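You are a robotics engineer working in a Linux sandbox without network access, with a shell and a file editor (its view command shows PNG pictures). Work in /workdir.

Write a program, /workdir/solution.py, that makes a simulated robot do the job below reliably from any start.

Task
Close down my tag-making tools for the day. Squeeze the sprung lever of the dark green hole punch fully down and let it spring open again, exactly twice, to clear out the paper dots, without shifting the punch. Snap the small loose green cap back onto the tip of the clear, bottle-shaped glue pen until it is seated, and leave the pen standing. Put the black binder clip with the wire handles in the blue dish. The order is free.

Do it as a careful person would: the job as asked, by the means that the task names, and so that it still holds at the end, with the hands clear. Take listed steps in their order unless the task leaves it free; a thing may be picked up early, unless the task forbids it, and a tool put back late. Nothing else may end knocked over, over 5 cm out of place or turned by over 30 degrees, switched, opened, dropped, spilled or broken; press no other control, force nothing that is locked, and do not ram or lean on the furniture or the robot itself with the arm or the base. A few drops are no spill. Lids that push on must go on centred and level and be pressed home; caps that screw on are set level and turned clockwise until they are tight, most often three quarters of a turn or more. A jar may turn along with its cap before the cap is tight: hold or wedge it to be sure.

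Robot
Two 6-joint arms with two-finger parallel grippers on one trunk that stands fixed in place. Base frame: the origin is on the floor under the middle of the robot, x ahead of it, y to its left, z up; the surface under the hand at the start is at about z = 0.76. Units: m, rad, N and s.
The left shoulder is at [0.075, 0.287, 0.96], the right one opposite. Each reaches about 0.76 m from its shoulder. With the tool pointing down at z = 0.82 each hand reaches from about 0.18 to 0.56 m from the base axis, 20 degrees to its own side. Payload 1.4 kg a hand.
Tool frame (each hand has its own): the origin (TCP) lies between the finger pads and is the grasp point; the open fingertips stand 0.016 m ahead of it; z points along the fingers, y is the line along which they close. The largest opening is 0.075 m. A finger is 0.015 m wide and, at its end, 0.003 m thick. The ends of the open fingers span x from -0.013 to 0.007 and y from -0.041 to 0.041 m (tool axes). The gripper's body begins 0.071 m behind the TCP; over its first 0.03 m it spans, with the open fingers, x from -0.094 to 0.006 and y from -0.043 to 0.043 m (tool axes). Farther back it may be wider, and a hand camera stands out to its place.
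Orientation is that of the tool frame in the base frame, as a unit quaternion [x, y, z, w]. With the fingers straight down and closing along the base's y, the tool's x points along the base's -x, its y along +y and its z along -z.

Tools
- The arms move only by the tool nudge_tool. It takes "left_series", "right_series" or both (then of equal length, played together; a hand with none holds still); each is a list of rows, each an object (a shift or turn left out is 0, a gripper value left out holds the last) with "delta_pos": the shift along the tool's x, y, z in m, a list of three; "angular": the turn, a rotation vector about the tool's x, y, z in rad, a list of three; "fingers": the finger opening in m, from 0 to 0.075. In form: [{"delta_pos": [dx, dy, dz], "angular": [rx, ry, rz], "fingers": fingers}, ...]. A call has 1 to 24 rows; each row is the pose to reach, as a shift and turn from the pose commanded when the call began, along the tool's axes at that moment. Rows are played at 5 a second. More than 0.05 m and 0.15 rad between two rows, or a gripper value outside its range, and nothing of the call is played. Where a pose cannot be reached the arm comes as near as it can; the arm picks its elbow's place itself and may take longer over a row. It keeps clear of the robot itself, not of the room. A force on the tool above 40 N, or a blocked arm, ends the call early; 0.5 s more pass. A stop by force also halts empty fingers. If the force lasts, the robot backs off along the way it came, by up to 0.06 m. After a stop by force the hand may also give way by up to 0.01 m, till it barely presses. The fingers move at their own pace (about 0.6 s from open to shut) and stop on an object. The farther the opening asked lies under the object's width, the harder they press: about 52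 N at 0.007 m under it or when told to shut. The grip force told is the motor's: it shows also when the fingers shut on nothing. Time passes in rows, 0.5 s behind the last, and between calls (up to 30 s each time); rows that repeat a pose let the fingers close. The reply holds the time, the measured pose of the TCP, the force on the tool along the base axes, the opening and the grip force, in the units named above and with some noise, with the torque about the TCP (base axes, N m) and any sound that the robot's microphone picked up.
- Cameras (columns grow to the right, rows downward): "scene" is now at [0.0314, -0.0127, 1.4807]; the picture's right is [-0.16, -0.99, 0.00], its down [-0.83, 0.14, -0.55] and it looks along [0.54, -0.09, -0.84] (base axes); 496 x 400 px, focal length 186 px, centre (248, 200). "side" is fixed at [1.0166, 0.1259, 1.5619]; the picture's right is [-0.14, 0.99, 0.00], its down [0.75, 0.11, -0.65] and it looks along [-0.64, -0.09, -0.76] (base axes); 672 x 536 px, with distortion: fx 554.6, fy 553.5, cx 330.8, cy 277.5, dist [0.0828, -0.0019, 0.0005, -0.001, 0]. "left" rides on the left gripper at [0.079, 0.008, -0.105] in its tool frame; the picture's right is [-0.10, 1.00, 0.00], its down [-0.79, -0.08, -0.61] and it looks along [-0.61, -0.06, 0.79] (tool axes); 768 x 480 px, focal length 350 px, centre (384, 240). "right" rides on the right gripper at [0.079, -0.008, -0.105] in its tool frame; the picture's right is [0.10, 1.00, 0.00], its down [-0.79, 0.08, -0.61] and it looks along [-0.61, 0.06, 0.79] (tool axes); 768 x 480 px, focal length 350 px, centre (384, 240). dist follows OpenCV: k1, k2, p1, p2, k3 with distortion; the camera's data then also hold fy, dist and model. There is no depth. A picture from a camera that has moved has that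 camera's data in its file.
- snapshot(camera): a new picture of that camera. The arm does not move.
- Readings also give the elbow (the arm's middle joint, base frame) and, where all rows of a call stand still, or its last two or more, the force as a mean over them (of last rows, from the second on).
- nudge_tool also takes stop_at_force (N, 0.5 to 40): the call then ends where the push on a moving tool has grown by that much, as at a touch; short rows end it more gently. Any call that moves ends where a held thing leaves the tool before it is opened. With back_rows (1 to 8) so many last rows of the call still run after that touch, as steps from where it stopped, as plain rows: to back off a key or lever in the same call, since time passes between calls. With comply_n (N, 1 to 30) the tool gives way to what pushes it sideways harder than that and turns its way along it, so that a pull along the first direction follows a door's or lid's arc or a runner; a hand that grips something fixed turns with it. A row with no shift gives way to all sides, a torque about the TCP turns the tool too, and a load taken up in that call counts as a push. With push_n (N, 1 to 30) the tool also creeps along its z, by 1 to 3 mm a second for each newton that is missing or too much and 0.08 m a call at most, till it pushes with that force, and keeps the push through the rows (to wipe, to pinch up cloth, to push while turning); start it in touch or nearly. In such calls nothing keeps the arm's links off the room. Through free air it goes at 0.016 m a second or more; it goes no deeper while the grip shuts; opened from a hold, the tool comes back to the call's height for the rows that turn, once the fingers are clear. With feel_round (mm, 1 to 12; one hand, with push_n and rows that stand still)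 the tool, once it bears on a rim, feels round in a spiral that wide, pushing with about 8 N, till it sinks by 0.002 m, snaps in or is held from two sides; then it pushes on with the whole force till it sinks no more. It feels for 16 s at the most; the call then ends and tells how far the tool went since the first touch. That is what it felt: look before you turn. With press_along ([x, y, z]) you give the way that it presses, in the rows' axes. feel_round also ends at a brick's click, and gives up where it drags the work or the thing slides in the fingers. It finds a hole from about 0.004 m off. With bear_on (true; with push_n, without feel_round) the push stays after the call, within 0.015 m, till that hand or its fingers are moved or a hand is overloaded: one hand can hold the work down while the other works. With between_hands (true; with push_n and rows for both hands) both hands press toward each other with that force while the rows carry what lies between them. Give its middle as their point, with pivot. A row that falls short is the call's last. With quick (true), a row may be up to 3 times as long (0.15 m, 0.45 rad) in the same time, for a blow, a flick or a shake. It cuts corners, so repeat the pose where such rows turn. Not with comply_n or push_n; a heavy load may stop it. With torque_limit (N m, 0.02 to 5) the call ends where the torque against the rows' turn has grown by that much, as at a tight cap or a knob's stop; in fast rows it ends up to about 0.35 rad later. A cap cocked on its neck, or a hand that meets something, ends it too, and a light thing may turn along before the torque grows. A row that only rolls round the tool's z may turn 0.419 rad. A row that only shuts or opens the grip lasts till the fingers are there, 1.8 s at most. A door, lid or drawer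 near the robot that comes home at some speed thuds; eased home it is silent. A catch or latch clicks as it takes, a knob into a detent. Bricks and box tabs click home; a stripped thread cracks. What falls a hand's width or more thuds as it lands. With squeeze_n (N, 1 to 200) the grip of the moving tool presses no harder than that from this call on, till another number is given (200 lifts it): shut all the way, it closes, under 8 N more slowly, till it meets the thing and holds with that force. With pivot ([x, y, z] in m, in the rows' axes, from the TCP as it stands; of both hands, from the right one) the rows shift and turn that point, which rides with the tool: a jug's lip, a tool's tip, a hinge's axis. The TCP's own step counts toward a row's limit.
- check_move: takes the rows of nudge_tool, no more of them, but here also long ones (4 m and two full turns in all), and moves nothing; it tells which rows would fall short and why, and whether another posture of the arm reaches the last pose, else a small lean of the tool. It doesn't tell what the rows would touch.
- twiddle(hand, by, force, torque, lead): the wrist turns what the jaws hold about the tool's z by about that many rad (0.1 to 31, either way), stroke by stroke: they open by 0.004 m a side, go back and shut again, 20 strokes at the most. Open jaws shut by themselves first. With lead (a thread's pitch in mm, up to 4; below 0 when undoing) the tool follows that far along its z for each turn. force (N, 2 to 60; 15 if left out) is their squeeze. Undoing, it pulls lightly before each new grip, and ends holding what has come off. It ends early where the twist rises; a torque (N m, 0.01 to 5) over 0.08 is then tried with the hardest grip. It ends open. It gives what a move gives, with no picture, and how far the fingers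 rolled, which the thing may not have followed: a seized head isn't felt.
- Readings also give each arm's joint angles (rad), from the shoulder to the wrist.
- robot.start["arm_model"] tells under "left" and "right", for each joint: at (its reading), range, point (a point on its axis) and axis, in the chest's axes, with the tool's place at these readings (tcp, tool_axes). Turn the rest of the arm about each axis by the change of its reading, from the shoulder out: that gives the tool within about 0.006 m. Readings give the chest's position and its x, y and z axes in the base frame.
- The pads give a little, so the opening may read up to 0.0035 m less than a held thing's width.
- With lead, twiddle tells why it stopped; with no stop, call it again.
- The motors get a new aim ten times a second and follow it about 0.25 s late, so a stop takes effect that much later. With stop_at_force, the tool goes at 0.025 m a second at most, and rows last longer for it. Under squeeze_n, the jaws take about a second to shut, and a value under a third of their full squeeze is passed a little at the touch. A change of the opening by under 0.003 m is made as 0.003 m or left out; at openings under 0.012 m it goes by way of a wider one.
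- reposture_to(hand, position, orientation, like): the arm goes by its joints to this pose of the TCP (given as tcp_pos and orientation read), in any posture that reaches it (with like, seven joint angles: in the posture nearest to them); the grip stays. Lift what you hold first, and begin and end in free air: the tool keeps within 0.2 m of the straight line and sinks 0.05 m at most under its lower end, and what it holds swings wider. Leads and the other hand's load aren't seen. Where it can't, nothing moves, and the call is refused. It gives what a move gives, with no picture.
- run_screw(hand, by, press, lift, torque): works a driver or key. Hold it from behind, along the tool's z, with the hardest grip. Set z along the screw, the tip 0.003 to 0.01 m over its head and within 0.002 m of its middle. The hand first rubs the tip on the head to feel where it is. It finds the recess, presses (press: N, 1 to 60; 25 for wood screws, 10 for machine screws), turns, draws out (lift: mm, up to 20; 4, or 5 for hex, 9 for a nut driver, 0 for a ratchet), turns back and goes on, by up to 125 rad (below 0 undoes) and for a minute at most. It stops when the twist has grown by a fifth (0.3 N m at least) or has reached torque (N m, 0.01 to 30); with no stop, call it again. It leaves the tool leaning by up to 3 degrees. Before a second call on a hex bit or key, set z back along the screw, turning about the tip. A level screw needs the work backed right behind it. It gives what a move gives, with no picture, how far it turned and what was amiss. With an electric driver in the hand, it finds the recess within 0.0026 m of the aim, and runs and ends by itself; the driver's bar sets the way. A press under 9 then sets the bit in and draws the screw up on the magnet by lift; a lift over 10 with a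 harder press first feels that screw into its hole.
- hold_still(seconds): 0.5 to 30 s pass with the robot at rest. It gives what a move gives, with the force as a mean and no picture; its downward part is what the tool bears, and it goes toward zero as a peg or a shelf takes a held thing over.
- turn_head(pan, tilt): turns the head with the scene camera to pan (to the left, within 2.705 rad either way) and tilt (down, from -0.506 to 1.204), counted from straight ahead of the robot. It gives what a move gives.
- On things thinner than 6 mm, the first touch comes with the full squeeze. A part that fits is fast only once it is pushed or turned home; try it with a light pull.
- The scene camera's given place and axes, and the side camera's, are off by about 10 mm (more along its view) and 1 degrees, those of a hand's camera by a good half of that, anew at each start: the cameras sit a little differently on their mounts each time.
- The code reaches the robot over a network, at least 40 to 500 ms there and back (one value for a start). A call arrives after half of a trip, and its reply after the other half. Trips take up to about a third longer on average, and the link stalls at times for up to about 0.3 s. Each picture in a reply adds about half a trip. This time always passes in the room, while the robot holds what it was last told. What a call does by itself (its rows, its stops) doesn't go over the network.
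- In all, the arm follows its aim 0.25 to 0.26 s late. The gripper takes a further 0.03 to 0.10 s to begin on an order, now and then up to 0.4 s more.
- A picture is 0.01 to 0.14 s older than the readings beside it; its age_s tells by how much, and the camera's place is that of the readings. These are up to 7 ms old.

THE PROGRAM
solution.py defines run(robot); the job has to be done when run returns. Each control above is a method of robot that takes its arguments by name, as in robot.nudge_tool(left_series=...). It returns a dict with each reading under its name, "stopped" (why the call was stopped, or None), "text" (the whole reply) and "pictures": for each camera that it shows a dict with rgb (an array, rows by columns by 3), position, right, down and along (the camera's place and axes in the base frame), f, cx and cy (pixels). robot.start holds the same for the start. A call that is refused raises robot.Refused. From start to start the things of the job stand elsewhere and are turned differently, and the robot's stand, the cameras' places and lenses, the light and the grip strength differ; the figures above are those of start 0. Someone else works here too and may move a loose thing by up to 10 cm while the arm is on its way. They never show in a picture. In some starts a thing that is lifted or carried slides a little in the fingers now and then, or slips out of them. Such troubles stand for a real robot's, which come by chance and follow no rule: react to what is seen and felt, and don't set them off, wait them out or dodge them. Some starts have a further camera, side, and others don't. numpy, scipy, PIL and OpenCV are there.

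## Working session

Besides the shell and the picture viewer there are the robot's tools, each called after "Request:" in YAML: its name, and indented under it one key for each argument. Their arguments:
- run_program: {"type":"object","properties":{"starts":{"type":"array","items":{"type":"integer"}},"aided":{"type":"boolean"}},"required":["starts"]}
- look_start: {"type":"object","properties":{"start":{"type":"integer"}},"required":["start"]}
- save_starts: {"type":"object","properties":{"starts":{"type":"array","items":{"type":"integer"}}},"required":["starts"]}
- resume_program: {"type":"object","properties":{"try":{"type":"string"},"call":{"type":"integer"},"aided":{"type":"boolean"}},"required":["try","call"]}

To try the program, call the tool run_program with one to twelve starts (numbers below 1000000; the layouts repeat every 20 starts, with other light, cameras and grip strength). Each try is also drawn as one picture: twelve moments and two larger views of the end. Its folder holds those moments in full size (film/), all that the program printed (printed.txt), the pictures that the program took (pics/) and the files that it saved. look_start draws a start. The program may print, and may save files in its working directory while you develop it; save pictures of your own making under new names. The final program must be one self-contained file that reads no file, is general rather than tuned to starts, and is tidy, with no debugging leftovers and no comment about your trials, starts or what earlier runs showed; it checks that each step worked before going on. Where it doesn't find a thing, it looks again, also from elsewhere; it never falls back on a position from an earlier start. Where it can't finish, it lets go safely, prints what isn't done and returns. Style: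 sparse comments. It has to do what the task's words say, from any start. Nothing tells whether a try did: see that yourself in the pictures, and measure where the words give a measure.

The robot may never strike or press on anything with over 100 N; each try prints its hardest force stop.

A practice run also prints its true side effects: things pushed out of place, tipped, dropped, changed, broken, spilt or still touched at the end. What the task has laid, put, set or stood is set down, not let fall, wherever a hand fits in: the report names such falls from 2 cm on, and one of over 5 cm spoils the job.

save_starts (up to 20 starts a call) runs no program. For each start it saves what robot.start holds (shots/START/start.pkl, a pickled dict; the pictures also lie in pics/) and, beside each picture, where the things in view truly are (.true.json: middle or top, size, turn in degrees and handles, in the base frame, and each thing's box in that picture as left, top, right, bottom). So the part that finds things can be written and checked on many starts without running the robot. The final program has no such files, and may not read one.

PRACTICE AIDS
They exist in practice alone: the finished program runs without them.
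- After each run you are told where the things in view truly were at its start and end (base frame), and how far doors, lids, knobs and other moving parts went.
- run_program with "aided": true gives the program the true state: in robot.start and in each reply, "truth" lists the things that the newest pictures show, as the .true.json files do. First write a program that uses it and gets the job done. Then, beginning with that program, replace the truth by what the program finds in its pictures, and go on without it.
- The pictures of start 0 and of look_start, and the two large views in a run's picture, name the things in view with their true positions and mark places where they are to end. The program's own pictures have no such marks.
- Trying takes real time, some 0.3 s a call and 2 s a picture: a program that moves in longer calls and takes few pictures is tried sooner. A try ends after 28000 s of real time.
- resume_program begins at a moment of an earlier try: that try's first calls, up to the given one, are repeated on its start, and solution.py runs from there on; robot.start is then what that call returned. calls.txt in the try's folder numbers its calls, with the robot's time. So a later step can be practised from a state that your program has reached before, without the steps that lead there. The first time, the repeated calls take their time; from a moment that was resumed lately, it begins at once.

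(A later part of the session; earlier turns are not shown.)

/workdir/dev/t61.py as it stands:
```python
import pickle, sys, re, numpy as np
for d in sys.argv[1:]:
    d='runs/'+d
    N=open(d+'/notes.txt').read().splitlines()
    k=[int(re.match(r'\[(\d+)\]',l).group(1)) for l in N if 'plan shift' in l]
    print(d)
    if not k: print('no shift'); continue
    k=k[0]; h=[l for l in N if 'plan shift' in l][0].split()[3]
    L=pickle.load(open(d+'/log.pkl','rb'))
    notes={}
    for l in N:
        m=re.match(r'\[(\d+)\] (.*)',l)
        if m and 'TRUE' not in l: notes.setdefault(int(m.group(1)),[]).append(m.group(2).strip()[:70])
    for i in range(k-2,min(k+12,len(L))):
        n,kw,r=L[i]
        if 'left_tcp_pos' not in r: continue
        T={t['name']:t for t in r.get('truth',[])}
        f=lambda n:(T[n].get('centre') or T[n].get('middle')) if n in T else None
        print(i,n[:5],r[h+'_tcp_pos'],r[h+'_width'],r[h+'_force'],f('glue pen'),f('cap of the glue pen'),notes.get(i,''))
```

Request:
run_program:
  starts: [210,30,70,90]
  aided: true

```text
start 210: the program ran to its end; ended at 235 s after 150 calls; force stops 0; side effects: none; picture: runs/044_start210/film.png
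truly, at the start (base frame, m): punch lever middle [0.333, -0.191, 0.81], turned to -0.0 degrees (shut 0.0, open 22.0); glue pen middle [0.525, 0.03, 0.817], turned -136.0 degrees; binder clip middle [0.573, 0.057, 0.768], turned 51.0 degrees; blue sorting dish middle [0.595, 0.177, 0.776], turned -57.0 degrees; strip of white gauze middle [0.223, -0.477, 0.761], its own corners [[0.257, -0.412, 0.761], [0.16, -0.521, 0.76], [0.187, -0.544, 0.76], [0.283, -0.434, 0.762]], 96% lying open; rose-gold stapler middle [0.437, -0.382, 0.774], turned -32.0 degrees; staple magazine middle [0.444, -0.373, 0.774], turned to -0.0 degrees (shut 0.0, open 4.0); pale yellow card middle [0.456, -0.495, 0.76], turned -141.0 degrees; art brush middle [0.35, -0.612, 0.765], turned -45.0 degrees; stapler arm middle [0.461, -0.359, 0.774], turned to -0.0 degrees (shut 0.0, open 7.0); cap of the glue pen middle [0.481, -0.014, 0.769], turned -135.0 degrees; brown kraft card middle [0.475, -0.388, 0.76], turned -101.0 degrees; cut-out tea card middle [0.488, -0.555, 0.764], turned -149.0 degrees; narrow dust flap of the white box middle [0.553, -0.515, 0.81], turned to -0.0 degrees (shut 155.0, open 0.0); one-hole punch middle [0.322, -0.18, 0.78], turned -135.0 degrees; open white scrap box middle [0.513, -0.565, 0.782], turned -139.0 degrees
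truly, at the end (base frame, m): punch lever middle [0.333, -0.191, 0.81], turned to -0.0 degrees (shut 0.0, open 22.0); glue pen middle [0.508, 0.0, 0.817], turned -134.0 degrees; binder clip middle [0.591, 0.179, 0.772], turned 77.0 degrees; blue sorting dish middle [0.595, 0.177, 0.776], turned -57.0 degrees; strip of white gauze middle [0.223, -0.477, 0.761], its own corners [[0.257, -0.412, 0.761], [0.16, -0.521, 0.76], [0.187, -0.544, 0.76], [0.283, -0.434, 0.762]], 96% lying open; rose-gold stapler middle [0.437, -0.382, 0.774], turned -32.0 degrees; art brush middle [0.35, -0.612, 0.765], turned -45.0 degrees; staple magazine middle [0.444, -0.373, 0.774], turned to -0.0 degrees (shut 0.0, open 4.0); pale yellow card middle [0.456, -0.495, 0.76], turned -141.0 degrees; stapler arm middle [0.461, -0.359, 0.774], turned to -0.0 degrees (shut 0.0, open 7.0); brown kraft card middle [0.475, -0.388, 0.76], turned -101.0 degrees; cut-out tea card middle [0.488, -0.555, 0.764], turned -149.0 degrees; open white scrap box middle [0.513, -0.565, 0.782], turned -139.0 degrees; narrow dust flap of the white box middle [0.553, -0.515, 0.81], turned to -0.0 degrees (shut 155.0, open 0.0); piece of inked corrugated board middle [0.55, -0.486, 0.762], turned -135.0 degrees; strip of peeled liner middle [0.546, -0.496, 0.764], turned -152.0 degrees
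truly, parts that move: punch lever turns from 0 (shut) to 22 (open) degrees: -0 at the start, -0 to -0 on the way, -0 at the end; staple magazine turns from 0 (shut) to 4 (open) degrees: -0 at the start, -0 to -0 on the way, -0 at the end; stapler arm turns from 0 (shut) to 7 (open) degrees: -0 at the start, -0 to -0 on the way, -0 at the end; narrow dust flap of the white box turns from 155 (shut) to 0 (open) degrees: -0 at the start, -0 to -0 on the way, -0 at the end; barcode flap of the game carton turns from -5 (shut) to 150 (open) degrees: -0 at the start, -0 to -0 on the way, -0 at the end; blue side tab of the game carton turns from -5 (shut) to 150 (open) degrees: -0 at the start, -0 to -0 on the way, -0 at the end

start 30: the program ran to its end; ended at 484 s after 298 calls; force stops 0; side effects: none; picture: runs/044_start30/film.png
truly, at the start (base frame, m): punch lever middle [0.333, -0.191, 0.81], turned to -0.0 degrees (shut 0.0, open 22.0); glue pen middle [0.525, 0.03, 0.817], turned -136.0 degrees; binder clip middle [0.573, 0.057, 0.768], turned 51.0 degrees; blue sorting dish middle [0.595, 0.177, 0.776], turned -57.0 degrees; rose-gold stapler middle [0.437, -0.382, 0.774], turned -32.0 degrees; staple magazine middle [0.444, -0.373, 0.774], turned to -0.0 degrees (shut 0.0, open 4.0); pale yellow card middle [0.456, -0.495, 0.76], turned -141.0 degrees; art brush middle [0.35, -0.612, 0.765], turned -45.0 degrees; stapler arm middle [0.461, -0.359, 0.774], turned to -0.0 degrees (shut 0.0, open 7.0); brown kraft card middle [0.475, -0.388, 0.76], turned -101.0 degrees; cut-out tea card middle [0.488, -0.555, 0.764], turned -149.0 degrees; narrow dust flap of the white box middle [0.553, -0.515, 0.81], turned to -0.0 degrees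 (shut 155.0, open 0.0); one-hole punch middle [0.322, -0.18, 0.78], turned -135.0 degrees; open white scrap box middle [0.512, -0.565, 0.782], turned -139.0 degrees; cap of the glue pen middle [0.481, -0.014, 0.769], turned -135.0 degrees; piece of inked corrugated board middle [0.55, -0.486, 0.762], turned -135.0 degrees
truly, at the end (base frame, m): punch lever middle [0.333, -0.191, 0.81], turned to -0.0 degrees (shut 0.0, open 22.0); glue pen middle [0.507, 0.002, 0.817], turned -136.0 degrees; binder clip middle [0.589, 0.179, 0.772], turned 80.0 degrees; blue sorting dish middle [0.595, 0.177, 0.776], turned -57.0 degrees; strip of white gauze middle [0.223, -0.477, 0.761], its own corners [[0.257, -0.412, 0.761], [0.16, -0.521, 0.76], [0.187, -0.544, 0.76], [0.283, -0.434, 0.762]], 96% lying open; rose-gold stapler middle [0.437, -0.382, 0.774], turned -32.0 degrees; art brush middle [0.35, -0.612, 0.765], turned -45.0 degrees; staple magazine middle [0.444, -0.373, 0.774], turned to -0.0 degrees (shut 0.0, open 4.0); pale yellow card middle [0.456, -0.495, 0.76], turned -141.0 degrees; stapler arm middle [0.461, -0.359, 0.774], turned to -0.0 degrees (shut 0.0, open 7.0); brown kraft card middle [0.475, -0.388, 0.76], turned -101.0 degrees; cut-out tea card middle [0.488, -0.555, 0.764], turned -149.0 degrees; open white scrap box middle [0.512, -0.565, 0.782], turned -139.0 degrees; narrow dust flap of the white box middle [0.553, -0.515, 0.81], turned to -0.0 degrees (shut 155.0, open 0.0); piece of inked corrugated board middle [0.55, -0.486, 0.762], turned -135.0 degrees; cut-out ticket card middle [0.525, -0.595, 0.764], turned -123.0 degrees
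truly, parts that move: punch lever turns from 0 (shut) to 22 (open) degrees: -0 at the start, -0 to -0 on the way, -0 at the end; staple magazine turns from 0 (shut) to 4 (open) degrees: -0 at the start, -0 to -0 on the way, -0 at the end; stapler arm turns from 0 (shut) to 7 (open) degrees: -0 at the start, -0 to -0 on the way, -0 at the end; narrow dust flap of the white box turns from 155 (shut) to 0 (open) degrees: -0 at the start, -0 to -0 on the way, -0 at the end; barcode flap of the game carton turns from -5 (shut) to 150 (open) degrees: -0 at the start, -0 to -0 on the way, -0 at the end; blue side tab of the game carton turns from -5 (shut) to 150 (open) degrees: -0 at the start, -0 to -0 on the way, -0 at the end

start 70: the program ran to its end; ended at 199 s after 136 calls; force stops 0; side effects: none; picture: runs/044_start70/film.png
truly, at the start (base frame, m): punch lever middle [0.333, -0.191, 0.81], turned to -0.0 degrees (shut 0.0, open 22.0); glue pen middle [0.525, 0.03, 0.817], turned -136.0 degrees; binder clip middle [0.573, 0.057, 0.768], turned 51.0 degrees; blue sorting dish middle [0.595, 0.177, 0.776], turned -57.0 degrees; one-hole punch middle [0.322, -0.18, 0.78], turned -135.0 degrees; cap of the glue pen middle [0.481, -0.014, 0.769], turned -135.0 degrees; stapler arm middle [0.461, -0.359, 0.774], turned to -0.0 degrees (shut 0.0, open 7.0); staple magazine middle [0.444, -0.373, 0.774], turned to -0.0 degrees (shut 0.0, open 4.0); rose-gold stapler middle [0.437, -0.382, 0.774], turned -32.0 degrees; cream hang card with a checked header middle [0.582, -0.235, 0.762], turned -130.0 degrees; plain white card middle [0.608, -0.244, 0.76], turned -142.0 degrees; brown kraft card middle [0.475, -0.388, 0.76], turned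 -101.0 degrees; aged tan card middle [0.547, -0.356, 0.761], turned -180.0 degrees; blue side tab of the game carton middle [0.662, -0.139, 0.772], turned to -0.0 degrees (shut -5.0, open 150.0); strip of tape backing middle [0.555, -0.381, 0.762], its own corners [[0.557, -0.366, 0.763], [0.546, -0.392, 0.762], [0.552, -0.396, 0.762], [0.564, -0.368, 0.763]], 100% lying open; windmill postage stamp middle [0.658, -0.266, 0.762], turned -131.0 degrees
truly, at the end (base frame, m): punch lever middle [0.333, -0.191, 0.81], turned to -0.0 degrees (shut 0.0, open 22.0); glue pen middle [0.507, 0.0, 0.817], turned -135.0 degrees; binder clip middle [0.588, 0.18, 0.774], turned 77.0 degrees; blue sorting dish middle [0.595, 0.177, 0.776], turned -57.0 degrees; strip of white gauze middle [0.223, -0.477, 0.761], its own corners [[0.257, -0.412, 0.761], [0.16, -0.521, 0.76], [0.187, -0.544, 0.76], [0.283, -0.434, 0.762]], 96% lying open; rose-gold stapler middle [0.437, -0.382, 0.774], turned -32.0 degrees; art brush middle [0.35, -0.612, 0.765], turned -45.0 degrees; staple magazine middle [0.444, -0.373, 0.774], turned to -0.0 degrees (shut 0.0, open 4.0); pale yellow card middle [0.456, -0.495, 0.76], turned -141.0 degrees; stapler arm middle [0.461, -0.359, 0.774], turned to -0.0 degrees (shut 0.0, open 7.0); brown kraft card middle [0.475, -0.388, 0.76], turned -101.0 degrees; cut-out tea card middle [0.488, -0.555, 0.764], turned -149.0 degrees; open white scrap box middle [0.513, -0.565, 0.782], turned -139.0 degrees; narrow dust flap of the white box middle [0.553, -0.515, 0.81], turned to -0.0 degrees (shut 155.0, open 0.0); piece of inked corrugated board middle [0.55, -0.486, 0.762], turned -135.0 degrees; cut-out ticket card middle [0.525, -0.595, 0.764], turned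 -123.0 degrees
truly, parts that move: punch lever turns from 0 (shut) to 22 (open) degrees: -0 at the start, -0 to -0 on the way, -0 at the end; stapler arm turns from 0 (shut) to 7 (open) degrees: -0 at the start, -0 to -0 on the way, -0 at the end; staple magazine turns from 0 (shut) to 4 (open) degrees: -0 at the start, -0 to -0 on the way, -0 at the end; blue side tab of the game carton turns from -5 (shut) to 150 (open) degrees: -0 at the start, -0 to -0 on the way, -0 at the end; narrow dust flap of the white box turns from 155 (shut) to 0 (open) degrees: -0 at the start, -0 to -0 on the way, -0 at the end; barcode flap of the game carton turns from -5 (shut) to 150 (open) degrees: -0 at the start, -0 to -0 on the way, -0 at the end

start 90: the program ran to its end; ended at 212 s after 138 calls; force stops 0; side effects: none; picture: runs/044_start90/film.png
truly, at the start (base frame, m): punch lever middle [0.333, -0.191, 0.81], turned to -0.0 degrees (shut 0.0, open 22.0); glue pen middle [0.525, 0.03, 0.817], turned -136.0 degrees; binder clip middle [0.573, 0.057, 0.768], turned 51.0 degrees; blue sorting dish middle [0.595, 0.177, 0.776], turned -57.0 degrees; strip of white gauze middle [0.223, -0.477, 0.761], its own corners [[0.257, -0.412, 0.761], [0.16, -0.521, 0.76], [0.187, -0.544, 0.76], [0.283, -0.434, 0.762]], 96% lying open; rose-gold stapler middle [0.437, -0.382, 0.774], turned -32.0 degrees; staple magazine middle [0.444, -0.373, 0.774], turned to -0.0 degrees (shut 0.0, open 4.0); stapler arm middle [0.461, -0.359, 0.774], turned to -0.0 degrees (shut 0.0, open 7.0); art brush middle [0.35, -0.612, 0.765], turned -45.0 degrees; pale yellow card middle [0.456, -0.495, 0.76], turned -141.0 degrees; brown kraft card middle [0.475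, -0.388, 0.76], turned -101.0 degrees; cap of the glue pen middle [0.481, -0.014, 0.769], turned -135.0 degrees; cut-out tea card middle [0.488, -0.555, 0.764], turned -149.0 degrees; narrow dust flap of the white box middle [0.553, -0.515, 0.81], turned to -0.0 degrees (shut 155.0, open 0.0); open white scrap box middle [0.512, -0.565, 0.782], turned -139.0 degrees; one-hole punch middle [0.322, -0.18, 0.78], turned -135.0 degrees
truly, at the end (base frame, m): punch lever middle [0.333, -0.191, 0.81], turned to -0.0 degrees (shut 0.0, open 22.0); glue pen middle [0.507, -0.001, 0.817], turned -135.0 degrees; binder clip middle [0.589, 0.18, 0.772], turned 77.0 degrees; blue sorting dish middle [0.595, 0.177, 0.776], turned -57.0 degrees; strip of white gauze middle [0.223, -0.477, 0.761], its own corners [[0.257, -0.412, 0.761], [0.16, -0.521, 0.76], [0.187, -0.544, 0.76], [0.283, -0.434, 0.762]], 96% lying open; rose-gold stapler middle [0.437, -0.382, 0.774], turned -32.0 degrees; art brush middle [0.35, -0.612, 0.765], turned -45.0 degrees; staple magazine middle [0.444, -0.373, 0.774], turned to -0.0 degrees (shut 0.0, open 4.0); pale yellow card middle [0.456, -0.495, 0.76], turned -141.0 degrees; stapler arm middle [0.461, -0.359, 0.774], turned to -0.0 degrees (shut 0.0, open 7.0); brown kraft card middle [0.475, -0.388, 0.76], turned -101.0 degrees; cut-out tea card middle [0.488, -0.555, 0.764], turned -149.0 degrees; open white scrap box middle [0.512, -0.565, 0.782], turned -139.0 degrees; narrow dust flap of the white box middle [0.553, -0.515, 0.81], turned to -0.0 degrees (shut 155.0, open 0.0); piece of inked corrugated board middle [0.55, -0.486, 0.762], turned -135.0 degrees; strip of peeled liner middle [0.545, -0.497, 0.764], turned -152.0 degrees
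truly, parts that move: punch lever turns from 0 (shut) to 22 (open) degrees: -0 at the start, -0 to -0 on the way, -0 at the end; staple magazine turns from 0 (shut) to 4 (open) degrees: -0 at the start, -0 to -0 on the way, -0 at the end; stapler arm turns from 0 (shut) to 7 (open) degrees: -0 at the start, -0 to -0 on the way, -0 at the end; narrow dust flap of the white box turns from 155 (shut) to 0 (open) degrees: -0 at the start, -0 to -0 on the way, -0 at the end; barcode flap of the game carton turns from -5 (shut) to 150 (open) degrees: -0 at the start, -0 to -0 on the way, -0 at the end; blue side tab of the game carton turns from -5 (shut) to 150 (open) degrees: -0 at the start, -0 to -0 on the way, -0 at the end
```

```bash
cd /workdir && python3 sumry.py 044; python3 dev/t61.py 044_start210 044_start70 044_start90 | cut -c1-200; grep -v "TRUE\|settle [0-9]\|lower" runs/044_start30/notes.txt | cut -c1-170 | sed -n 5,120p
```

```text
044_start30 minlink 4|cap:0.88, 0.76, 0.6|pen:0.78|punch:0.85|clip:0.56|dish:0.89|cap 1.964 R|@70 held 0.97 [-0.2 1.4] 0.0106 0.86|@85 NOSNAP 0|@93 pen:0.74[0.5204 0.0162 0. ]|@99 held 0.97 [-0.5 1.7] 0.0104 0.84|@110 NOSNAP 1|@118 pen:0.72[0.5199 0.016 0. ]|@127 held 0.97 [-0.3 2.6] 0.0099 0.74|@145 NOSNAP 2|@153 pen:0.74[0.5201 0.0165 0. ]|@160 held 0.97 [-0.4 2.6] 0.0099 0.73|@171 NOSNAP 3|@179 pen:0.74[0.5201 0.0163 0. ]|@179 AGAIN the cap did not snap on|@192 cap:0.89, 0.75, 0.6[ 0.4785 -0.0241 0. ]|cap 2.110 R|snap@10.5|shift rig R|@260 capped 0.89 1.0 [2.1 4.5 0. ]|clip 0.98|drop 0.0|@280 low|blk1.02|@294 capped 0.91 1.0 [-0.1 0.1 0. ]|blk1.03
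044_start70 minlink 4|cap:0.89, 0.76, 0.6|pen:0.77|punch:0.87|clip:0.69|dish:0.89|cap 1.934 R|snap@10.5|shift rig R|@101 capped 0.88 1.0 [0.3 2.8 0. ]|clip 0.93|drop 0.0|@118 low|blk0.97|@132 capped 0.9 1.0 [-0.2 -0.2 0. ]|blk0.98
044_start90 minlink 4|cap:0.89, 0.78, 0.6|pen:0.72|punch:0.84|clip:0.61|dish:0.89|cap 1.965 R|axis 0.36 [-1. -0.5 0. ]|axis 0.36 [-1.25 -0.5 0. ]|snap@10.5|shift rig R|@102 capped 0.9 1.0 [2. 2. 0.]|clip 0.87|drop 0.0|blk0.96|@134 capped 0.91 1.0 [-0.3 -0.1 0. ]|blk0.97
044_start210 minlink 4|cap:0.9, 0.75, 0.6|pen:0.76|punch:0.87|clip:0.61|dish:0.89|cap 1.962 R|snap@10.5|shift rig R|@95 capped 0.88 1.0 [2.9 3.5 0. ]|clip 0.95|@103 check binder clip 0.0 1.0 [0. 0. 0.] 0.0|@110 clip:0.87[0.5304 0.0426 2.2164]|@110 AGAIN the binder clip did not show in its place|clip 1.44|drop 0.22|blk0.99|@146 capped 0.9 1.0 [-0.2 -0.1 0. ]|blk0.96
runs/044_start210
84 nudge [0.5113, 0.0438, 0.8944] 0.0106 [-0.8, -0.7, 11.5] [0.525, 0.031, 0.817] [0.526, 0.032, 0.87] ['press 12.5 [-0.4  1.6 94.9] [-0.8, -0.7, 11.5] 11.4 [ -0.1   8.4   6.9']
85 nudge [0.512, 0.046, 0.8999] 0.0106 [1.4, 0.1, 0.7] [0.526, 0.032, 0.817] [0.525, 0.033, 0.87] 
86 nudge [0.5122, 0.0463, 0.9] 0.0112 [2.1, 1.7, 2.0] [0.526, 0.032, 0.817] [0.526, 0.034, 0.87] ['press eased [  1.8   3.5 100.3] [2.1, 1.7, 2.0]', 'plan shift right [-0.018  -0.0312  0.    ]']
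87 nudge [0.5101, 0.0426, 0.9031] 0.0112 [5.0, 4.4, -2.0] [0.522, 0.029, 0.819] [0.522, 0.031, 0.872] 
88 nudge [0.4941, 0.012, 0.9025] 0.0112 [3.7, 3.9, -1.0] [0.505, 0.001, 0.82] [0.504, 0.002, 0.873] 
89 nudge [0.4947, 0.0121, 0.9003] 0.0112 [-1.0, -0.6, 0.9] [0.507, 0.001, 0.819] [0.506, 0.002, 0.871] ['settle 1 [  1.7   0.7   1.    7.8 -13.   -3. ]']
90 nudge [0.4948, 0.0122, 0.8986] 0.0112 [-1.6, -0.8, 0.6] [0.507, 0.001, 0.817] [0.506, 0.002, 0.87] ['settle 1 [  1.9   0.8   0.1   9.4 -15.5  -3. ]']
91 nudge [0.4967, 0.0136, 0.9003] 0.0403 [0.1, 0.9, 1.0] [0.508, 0.0, 0.817] [0.508, 0.0, 0.87] 
92 nudge [0.4954, 0.0125, 0.9374] 0.0403 [-0.1, -0.1, -2.1] [0.508, 0.0, 0.817] [0.508, 0.0, 0.87] 
93 nudge [0.4942, 0.0113, 0.9493] 0.0403 [-3.4, -2.8, -3.6] [0.508, 0.0, 0.817] [0.508, 0.0, 0.87] 
94 nudge [0.4602, -0.0069, 0.971] 0.0749 [-4.9, -2.8, -2.4] [0.508, 0.0, 0.817] [0.508, 0.0, 0.87] 
96 nudge [0.2672, -0.4872, 0.9932] 0.0749 [3.1, -1.3, 1.9] [0.508, 0.0, 0.817] None 
runs/044_start70
89 nudge [0.511, 0.0445, 0.8932] 0.0108 [-5.1, -2.8, 10.0] [0.525, 0.031, 0.817] [0.525, 0.032, 0.87] ['press 12.5 [ 0.4  0.7 94.9] [-5.1, -2.8, 10.0] 11.3 [ -0.9   8.8   6.6']
90 nudge [0.5126, 0.0466, 0.8986] 0.0108 [-2.7, -1.1, 0.0] [0.525, 0.032, 0.817] [0.525, 0.034, 0.87] 
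91 nudge [0.5131, 0.0464, 0.8987] 0.0113 [2.2, 0.7, 1.2] [0.525, 0.032, 0.817] [0.525, 0.034, 0.87] ['press eased [  2.6   3.2 100.5] [2.2, 0.7, 1.2]', 'plan shift right [-0.018  -0.0312  0.    ]']
92 nudge [0.5108, 0.0446, 0.9024] 0.0113 [1.8, 2.2, -0.2] [0.522, 0.03, 0.819] [0.522, 0.032, 0.872] 
93 nudge [0.4936, 0.0133, 0.9] 0.011 [3.0, 4.2, -0.9] [0.503, 0.001, 0.818] [0.503, 0.003, 0.871] 
94 nudge [0.4945, 0.0125, 0.8979] 0.011 [-1.2, 0.1, 0.8] [0.505, 0.0, 0.817] [0.505, 0.002, 0.87] 
95 nudge [0.4959, 0.0121, 0.8982] 0.011 [-3.3, -0.7, -0.6] [0.506, 0.0, 0.817] [0.506, 0.002, 0.87] ['settle 2 [ 0.6  2.2  1.9  6.2 -6.9  3. ]']
96 nudge [0.4963, 0.0133, 0.8979] 0.011 [-4.1, -0.9, 0.8] [0.507, 0.001, 0.817] [0.506, 0.003, 0.87] ['settle 1 [ 0.1  1.  -0.8  1.4 -5.3 -1.1]']
97 nudge [0.4979, 0.0148, 0.8996] 0.0401 [-1.0, 0.2, 0.6] [0.507, 0.0, 0.817] [0.507, 0.0, 0.87] 
98 nudge [0.4967, 0.0144, 0.9368] 0.0401 [4.5, 2.8, -2.5] [0.507, 0.0, 0.817] [0.507, 0.0, 0.87] 
99 nudge [0.4959, 0.0135, 0.948] 0.0401 [0.5, -0.2, -1.5] [0.507, 0.0, 0.817] [0.507, 0.0, 0.87] 
100 nudge [0.4618, -0.0065, 0.9695] 0.0749 [-5.5, -4.5, -2.8] [0.507, 0.0, 0.817] [0.507, 0.0, 0.87] 
102 nudge [0.2656, -0.4894, 0.9933] 0.0749 [3.2, -2.6, 1.6] [0.507, 0.0, 0.817] None 
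runs/044_start90
91 nudge [0.5103, 0.0453, 0.8934] 0.0111 [1.8, 0.9, 12.9] [0.526, 0.031, 0.817] [0.526, 0.032, 0.87] ['press 12.5 [-0.2  1.3 94.8] [1.8, 0.9, 12.9] 11.2 [  1.5   7.   10.7 -']
92 nudge [0.5117, 0.0457, 0.8986] 0.0111 [-1.3, -1.7, 0.9] [0.526, 0.032, 0.817] [0.525, 0.033, 0.87] 
93 nudge [0.512, 0.0455, 0.8987] 0.0116 [0.0, -2.0, 1.0] [0.526, 0.032, 0.817] [0.526, 0.033, 0.87] ['press eased [  2.3   2.1 100.7] [0.0, -2.0, 1.0]', 'plan shift right [-0.018  -0.0312  0.    ]']
94 nudge [0.5103, 0.0432, 0.9021] 0.0116 [0.4, 0.3, -3.1] [0.522, 0.029, 0.819] [0.522, 0.031, 0.872] 
95 nudge [0.4944, 0.0119, 0.9012] 0.0116 [3.9, 3.3, -0.6] [0.505, 0.0, 0.82] [0.505, 0.002, 0.872] 
96 nudge [0.4947, 0.0121, 0.8999] 0.0116 [2.9, 2.7, 1.5] [0.507, 0.001, 0.819] [0.506, 0.002, 0.872] ['settle 1 [ 1.9  0.9  1.5  5.6 -9.9 -3. ]']
97 nudge [0.4949, 0.0119, 0.8985] 0.0116 [-2.3, -1.2, 0.8] [0.506, 0.0, 0.818] [0.506, 0.002, 0.871] ['settle 1 [  1.7   0.9  -0.3   7.2 -10.   -4.5]']
98 nudge [0.4965, 0.013, 0.8999] 0.0394 [-0.7, -0.2, 1.3] [0.507, -0.001, 0.817] [0.507, -0.001, 0.87] 
99 nudge [0.4961, 0.0116, 0.937] 0.0394 [0.7, 1.4, -1.8] [0.507, -0.001, 0.817] [0.507, -0.001, 0.87] 
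100 nudge [0.4956, 0.0113, 0.9487] 0.0394 [-0.3, -0.2, -3.3] [0.507, -0.001, 0.817] [0.507, -0.001, 0.87] 
101 nudge [0.4608, -0.0073, 0.9711] 0.0745 [-3.5, -3.7, -1.6] [0.507, -0.001, 0.817] [0.507, -0.001, 0.87] 
103 nudge [0.2664, -0.4884, 0.9944] 0.0745 [3.1, -2.8, 1.3] [0.507, -0.001, 0.817] None 
[34] find binder clip 5 [np.float64(0.56)] [0.5813 0.0331 2.4504]
[34] find blue dish 6 [np.float64(0.89)] [0.5942 0.1617 0.    ]
[43] plan cap 1.9648981301517616 right [ 0.5505  0.3629 -0.7518]
[45]   check glue pen 0.81 1.0 [-0.5 -0.8  0. ] 0.8
[49]   check cap 0.95 1.0 [0.3 0.4 0. ] 0.93
[51]   check cap 0.94 1.0 [0.4 0.3 0. ] 0.94
[53]   check cap 0.9 1.0 [0.3 0.3 0. ] 0.9
[57]   held 0.99 [ 0.3 -0.4] 0.0113 0.98
[70]   held 0.97 [-0.2  1.4] 0.0106 0.86
[70]   axis 0.43 [-0.75 -0.5   0.  ]
[70]   off 2.6
[73]   held 0.97 [ 0.  -0.1] 0.0106 0.97
[73]   axis 0.42 [-1.   -0.25  0.  ]
[73]   off 1.1
[75]   held 0.97 [-0.   0.1] 0.0106 0.97
[75]   axis 0.42 [-0.75 -0.75  0.  ]
[75]   off 0.0
[85] NOSNAP 0
[93] find glue pen 3 [np.float64(0.74)] [0.5204 0.0162 0.    ]
[99]   held 0.97 [-0.5  1.7] 0.0104 0.84
[99]   axis 0.44 [-0.25  0.25  0.  ]
[99]   off 2.6
[103]   held 0.97 [-0.  0.] 0.0104 0.97
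[103]   axis 0.4 [-0.25  0.25  0.  ]
[103]   off 0.2
[110] NOSNAP 1
[118] find glue pen 3 [np.float64(0.72)] [0.5199 0.016  0.    ]
[127]   held 0.97 [-0.3  2.6] 0.0099 0.74
[127]   axis 0.38 [0.25 0.25 0.  ]
[127]   off 1.8
[130]   held 0.97 [ 0.  -0.1] 0.0099 0.97
[130]   axis 0.39 [0. 0. 0.]
[130]   off -1.0
[133]   held 0.97 [0. 0.] 0.0099 0.97
[133]   axis 0.4 [0.  0.5 0. ]
[133]   off -0.8
[145] NOSNAP 2
[153] find glue pen 3 [np.float64(0.74)] [0.5201 0.0165 0.    ]
[160]   held 0.97 [-0.4  2.6] 0.0099 0.73
[160]   axis 0.43 [-0.75  0.25  0.  ]
[160]   off 2.2
[163]   held 0.97 [ 0.1 -0. ] 0.0099 0.97
[163]   axis 0.43 [-0.5  0.5  0. ]
[163]   off 1.3
[166]   held 0.97 [-0.1  0. ] 0.0098 0.97
[166]   axis 0.44 [-0.75  0.5   0.  ]
[166]   off 0.8
[171] NOSNAP 3
[179] find glue pen 3 [np.float64(0.74)] [0.5201 0.0163 0.    ]
[179] AGAIN the cap did not snap on
[192] find cap 0 [np.float64(0.89), np.float64(0.75), 0.6] [ 0.4785 -0.0241  0.    ]
[200] plan cap 2.1100671639049784 right [ 0.5506  0.3629 -0.7518]
[202]   check glue pen 0.81 1.0 [ 0. -0.  0.] 0.81
[206]   check cap 0.95 1.0 [0.2 0.2 0. ] 0.94
[208]   check cap 0.94 1.0 [0.5 0.3 0. ] 0.93
[210]   check cap 0.89 1.0 [0.4 0.3 0. ] 0.89
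[215]   held 0.98 [0.5 0.7] 0.0108 0.95
[223]   held 0.97 [0.  0.1] 0.0111 0.97
[223]   axis 0.43 [-0.25  0.5   0.  ]
[223]   off 2.5
[227]   held 0.97 [0. 0.] 0.011 0.97
[227]   axis 0.41 [-0.25  0.75  0.  ]
[227]   off 1.0
[229]   held 0.97 [-0.  -0.1] 0.011 0.97
[229]   axis 0.39 [-0.5  0.5  0. ]
[229]   off -1.0
[242]   press 1.5 [  0.7   0.1 101.6] [-2.8, -2.8, 0.9] 2.0 [-0.4 -2.5 -0.  -1.7  0.  -2. ]
[243]   press 3.0 [ 0.8  0.3 99.3] [-6.1, -4.1, 1.4] 3.0 [-0.4  1.5  2.  -6.7  0.  -0. ]
[244]   press 4.5 [ 1.9  1.1 99.5] [-2.5, -2.5, 4.3] 4.3 [ -0.4   1.5   5.  -16.7   0.   -0. ]
[245]   press 6.0 [ 2.4  1.6 98.1] [0.2, 0.0, 6.8] 5.3 [ -0.4   3.5   9.  -25.7  -1.   -0. ]
[246]   press 7.5 [ 2.8  2.6 98.6] [1.4, 0.5, 7.8] 6.7 [  0.6   3.5   9.  -29.7  -1.   -0. ]
[247]   press 9.0 [ 0.8  1.1 97.2] [0.0, -0.4, 8.0] 8.0 [  0.6   4.5   7.  -16.7  -1.   -0. ]
[248] REPLY ['heard: snap']
[248]   press 10.5 [-0.3  0.4 96. ] [1.8, 0.6, 8.7] 9.4 [  0.6   4.5   9.  -13.7  -1.   -0. ]
[249]   press 12.5 [ 0.6  2.3 95.9] [1.5, 0.3, 12.8] 11.1 [  2.6   6.5  10.  -23.7  -1.   -0. ]
[251]   press eased [  3.9   2.3 100.8] [2.3, 0.8, 1.4]
[251] plan shift right [-0.018  -0.0312  0.    ]
[260]   capped 0.89 1.0 [2.1 4.5 0. ]
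[263] plan clip 0.985039755410042 [ 0.3485 -0.3988 -0.8483]
[265]   check glue pen 0.68 1.0 [-1.1 -0.3  0. ] 0.67
[269]   check binder clip 0.87 1.0 [  0.4  -0.2 -45.7] 0.85
[271]   check binder clip 0.85 1.0 [  0.7  -0.2 -35.2] 0.84
[278]   clip width 0.0314
[280] plan drop 0.0 [ 0.506  -0.1309 -0.8525] [ 0.0025 -0.0007  0.0266]
[280]   low
[282]   check blue dish 0.94 1.0 [-0.3  0.3  0. ] 0.93
[284]   clip width 0.0311
[285]   check blue dish 0.85 0.92 [-0.1  0.9  0. ] 0.84
[291]   check blue dish 0.87 1.0 [0.1 0.  0. ] 0.87
[291]   black in dish 1.02
[294]   capped 0.91 1.0 [-0.1  0.1  0. ]
[297]   check blue dish 0.87 1.0 [0.2 0.3 0. ] 0.86
[297]   black in dish 1.03
```

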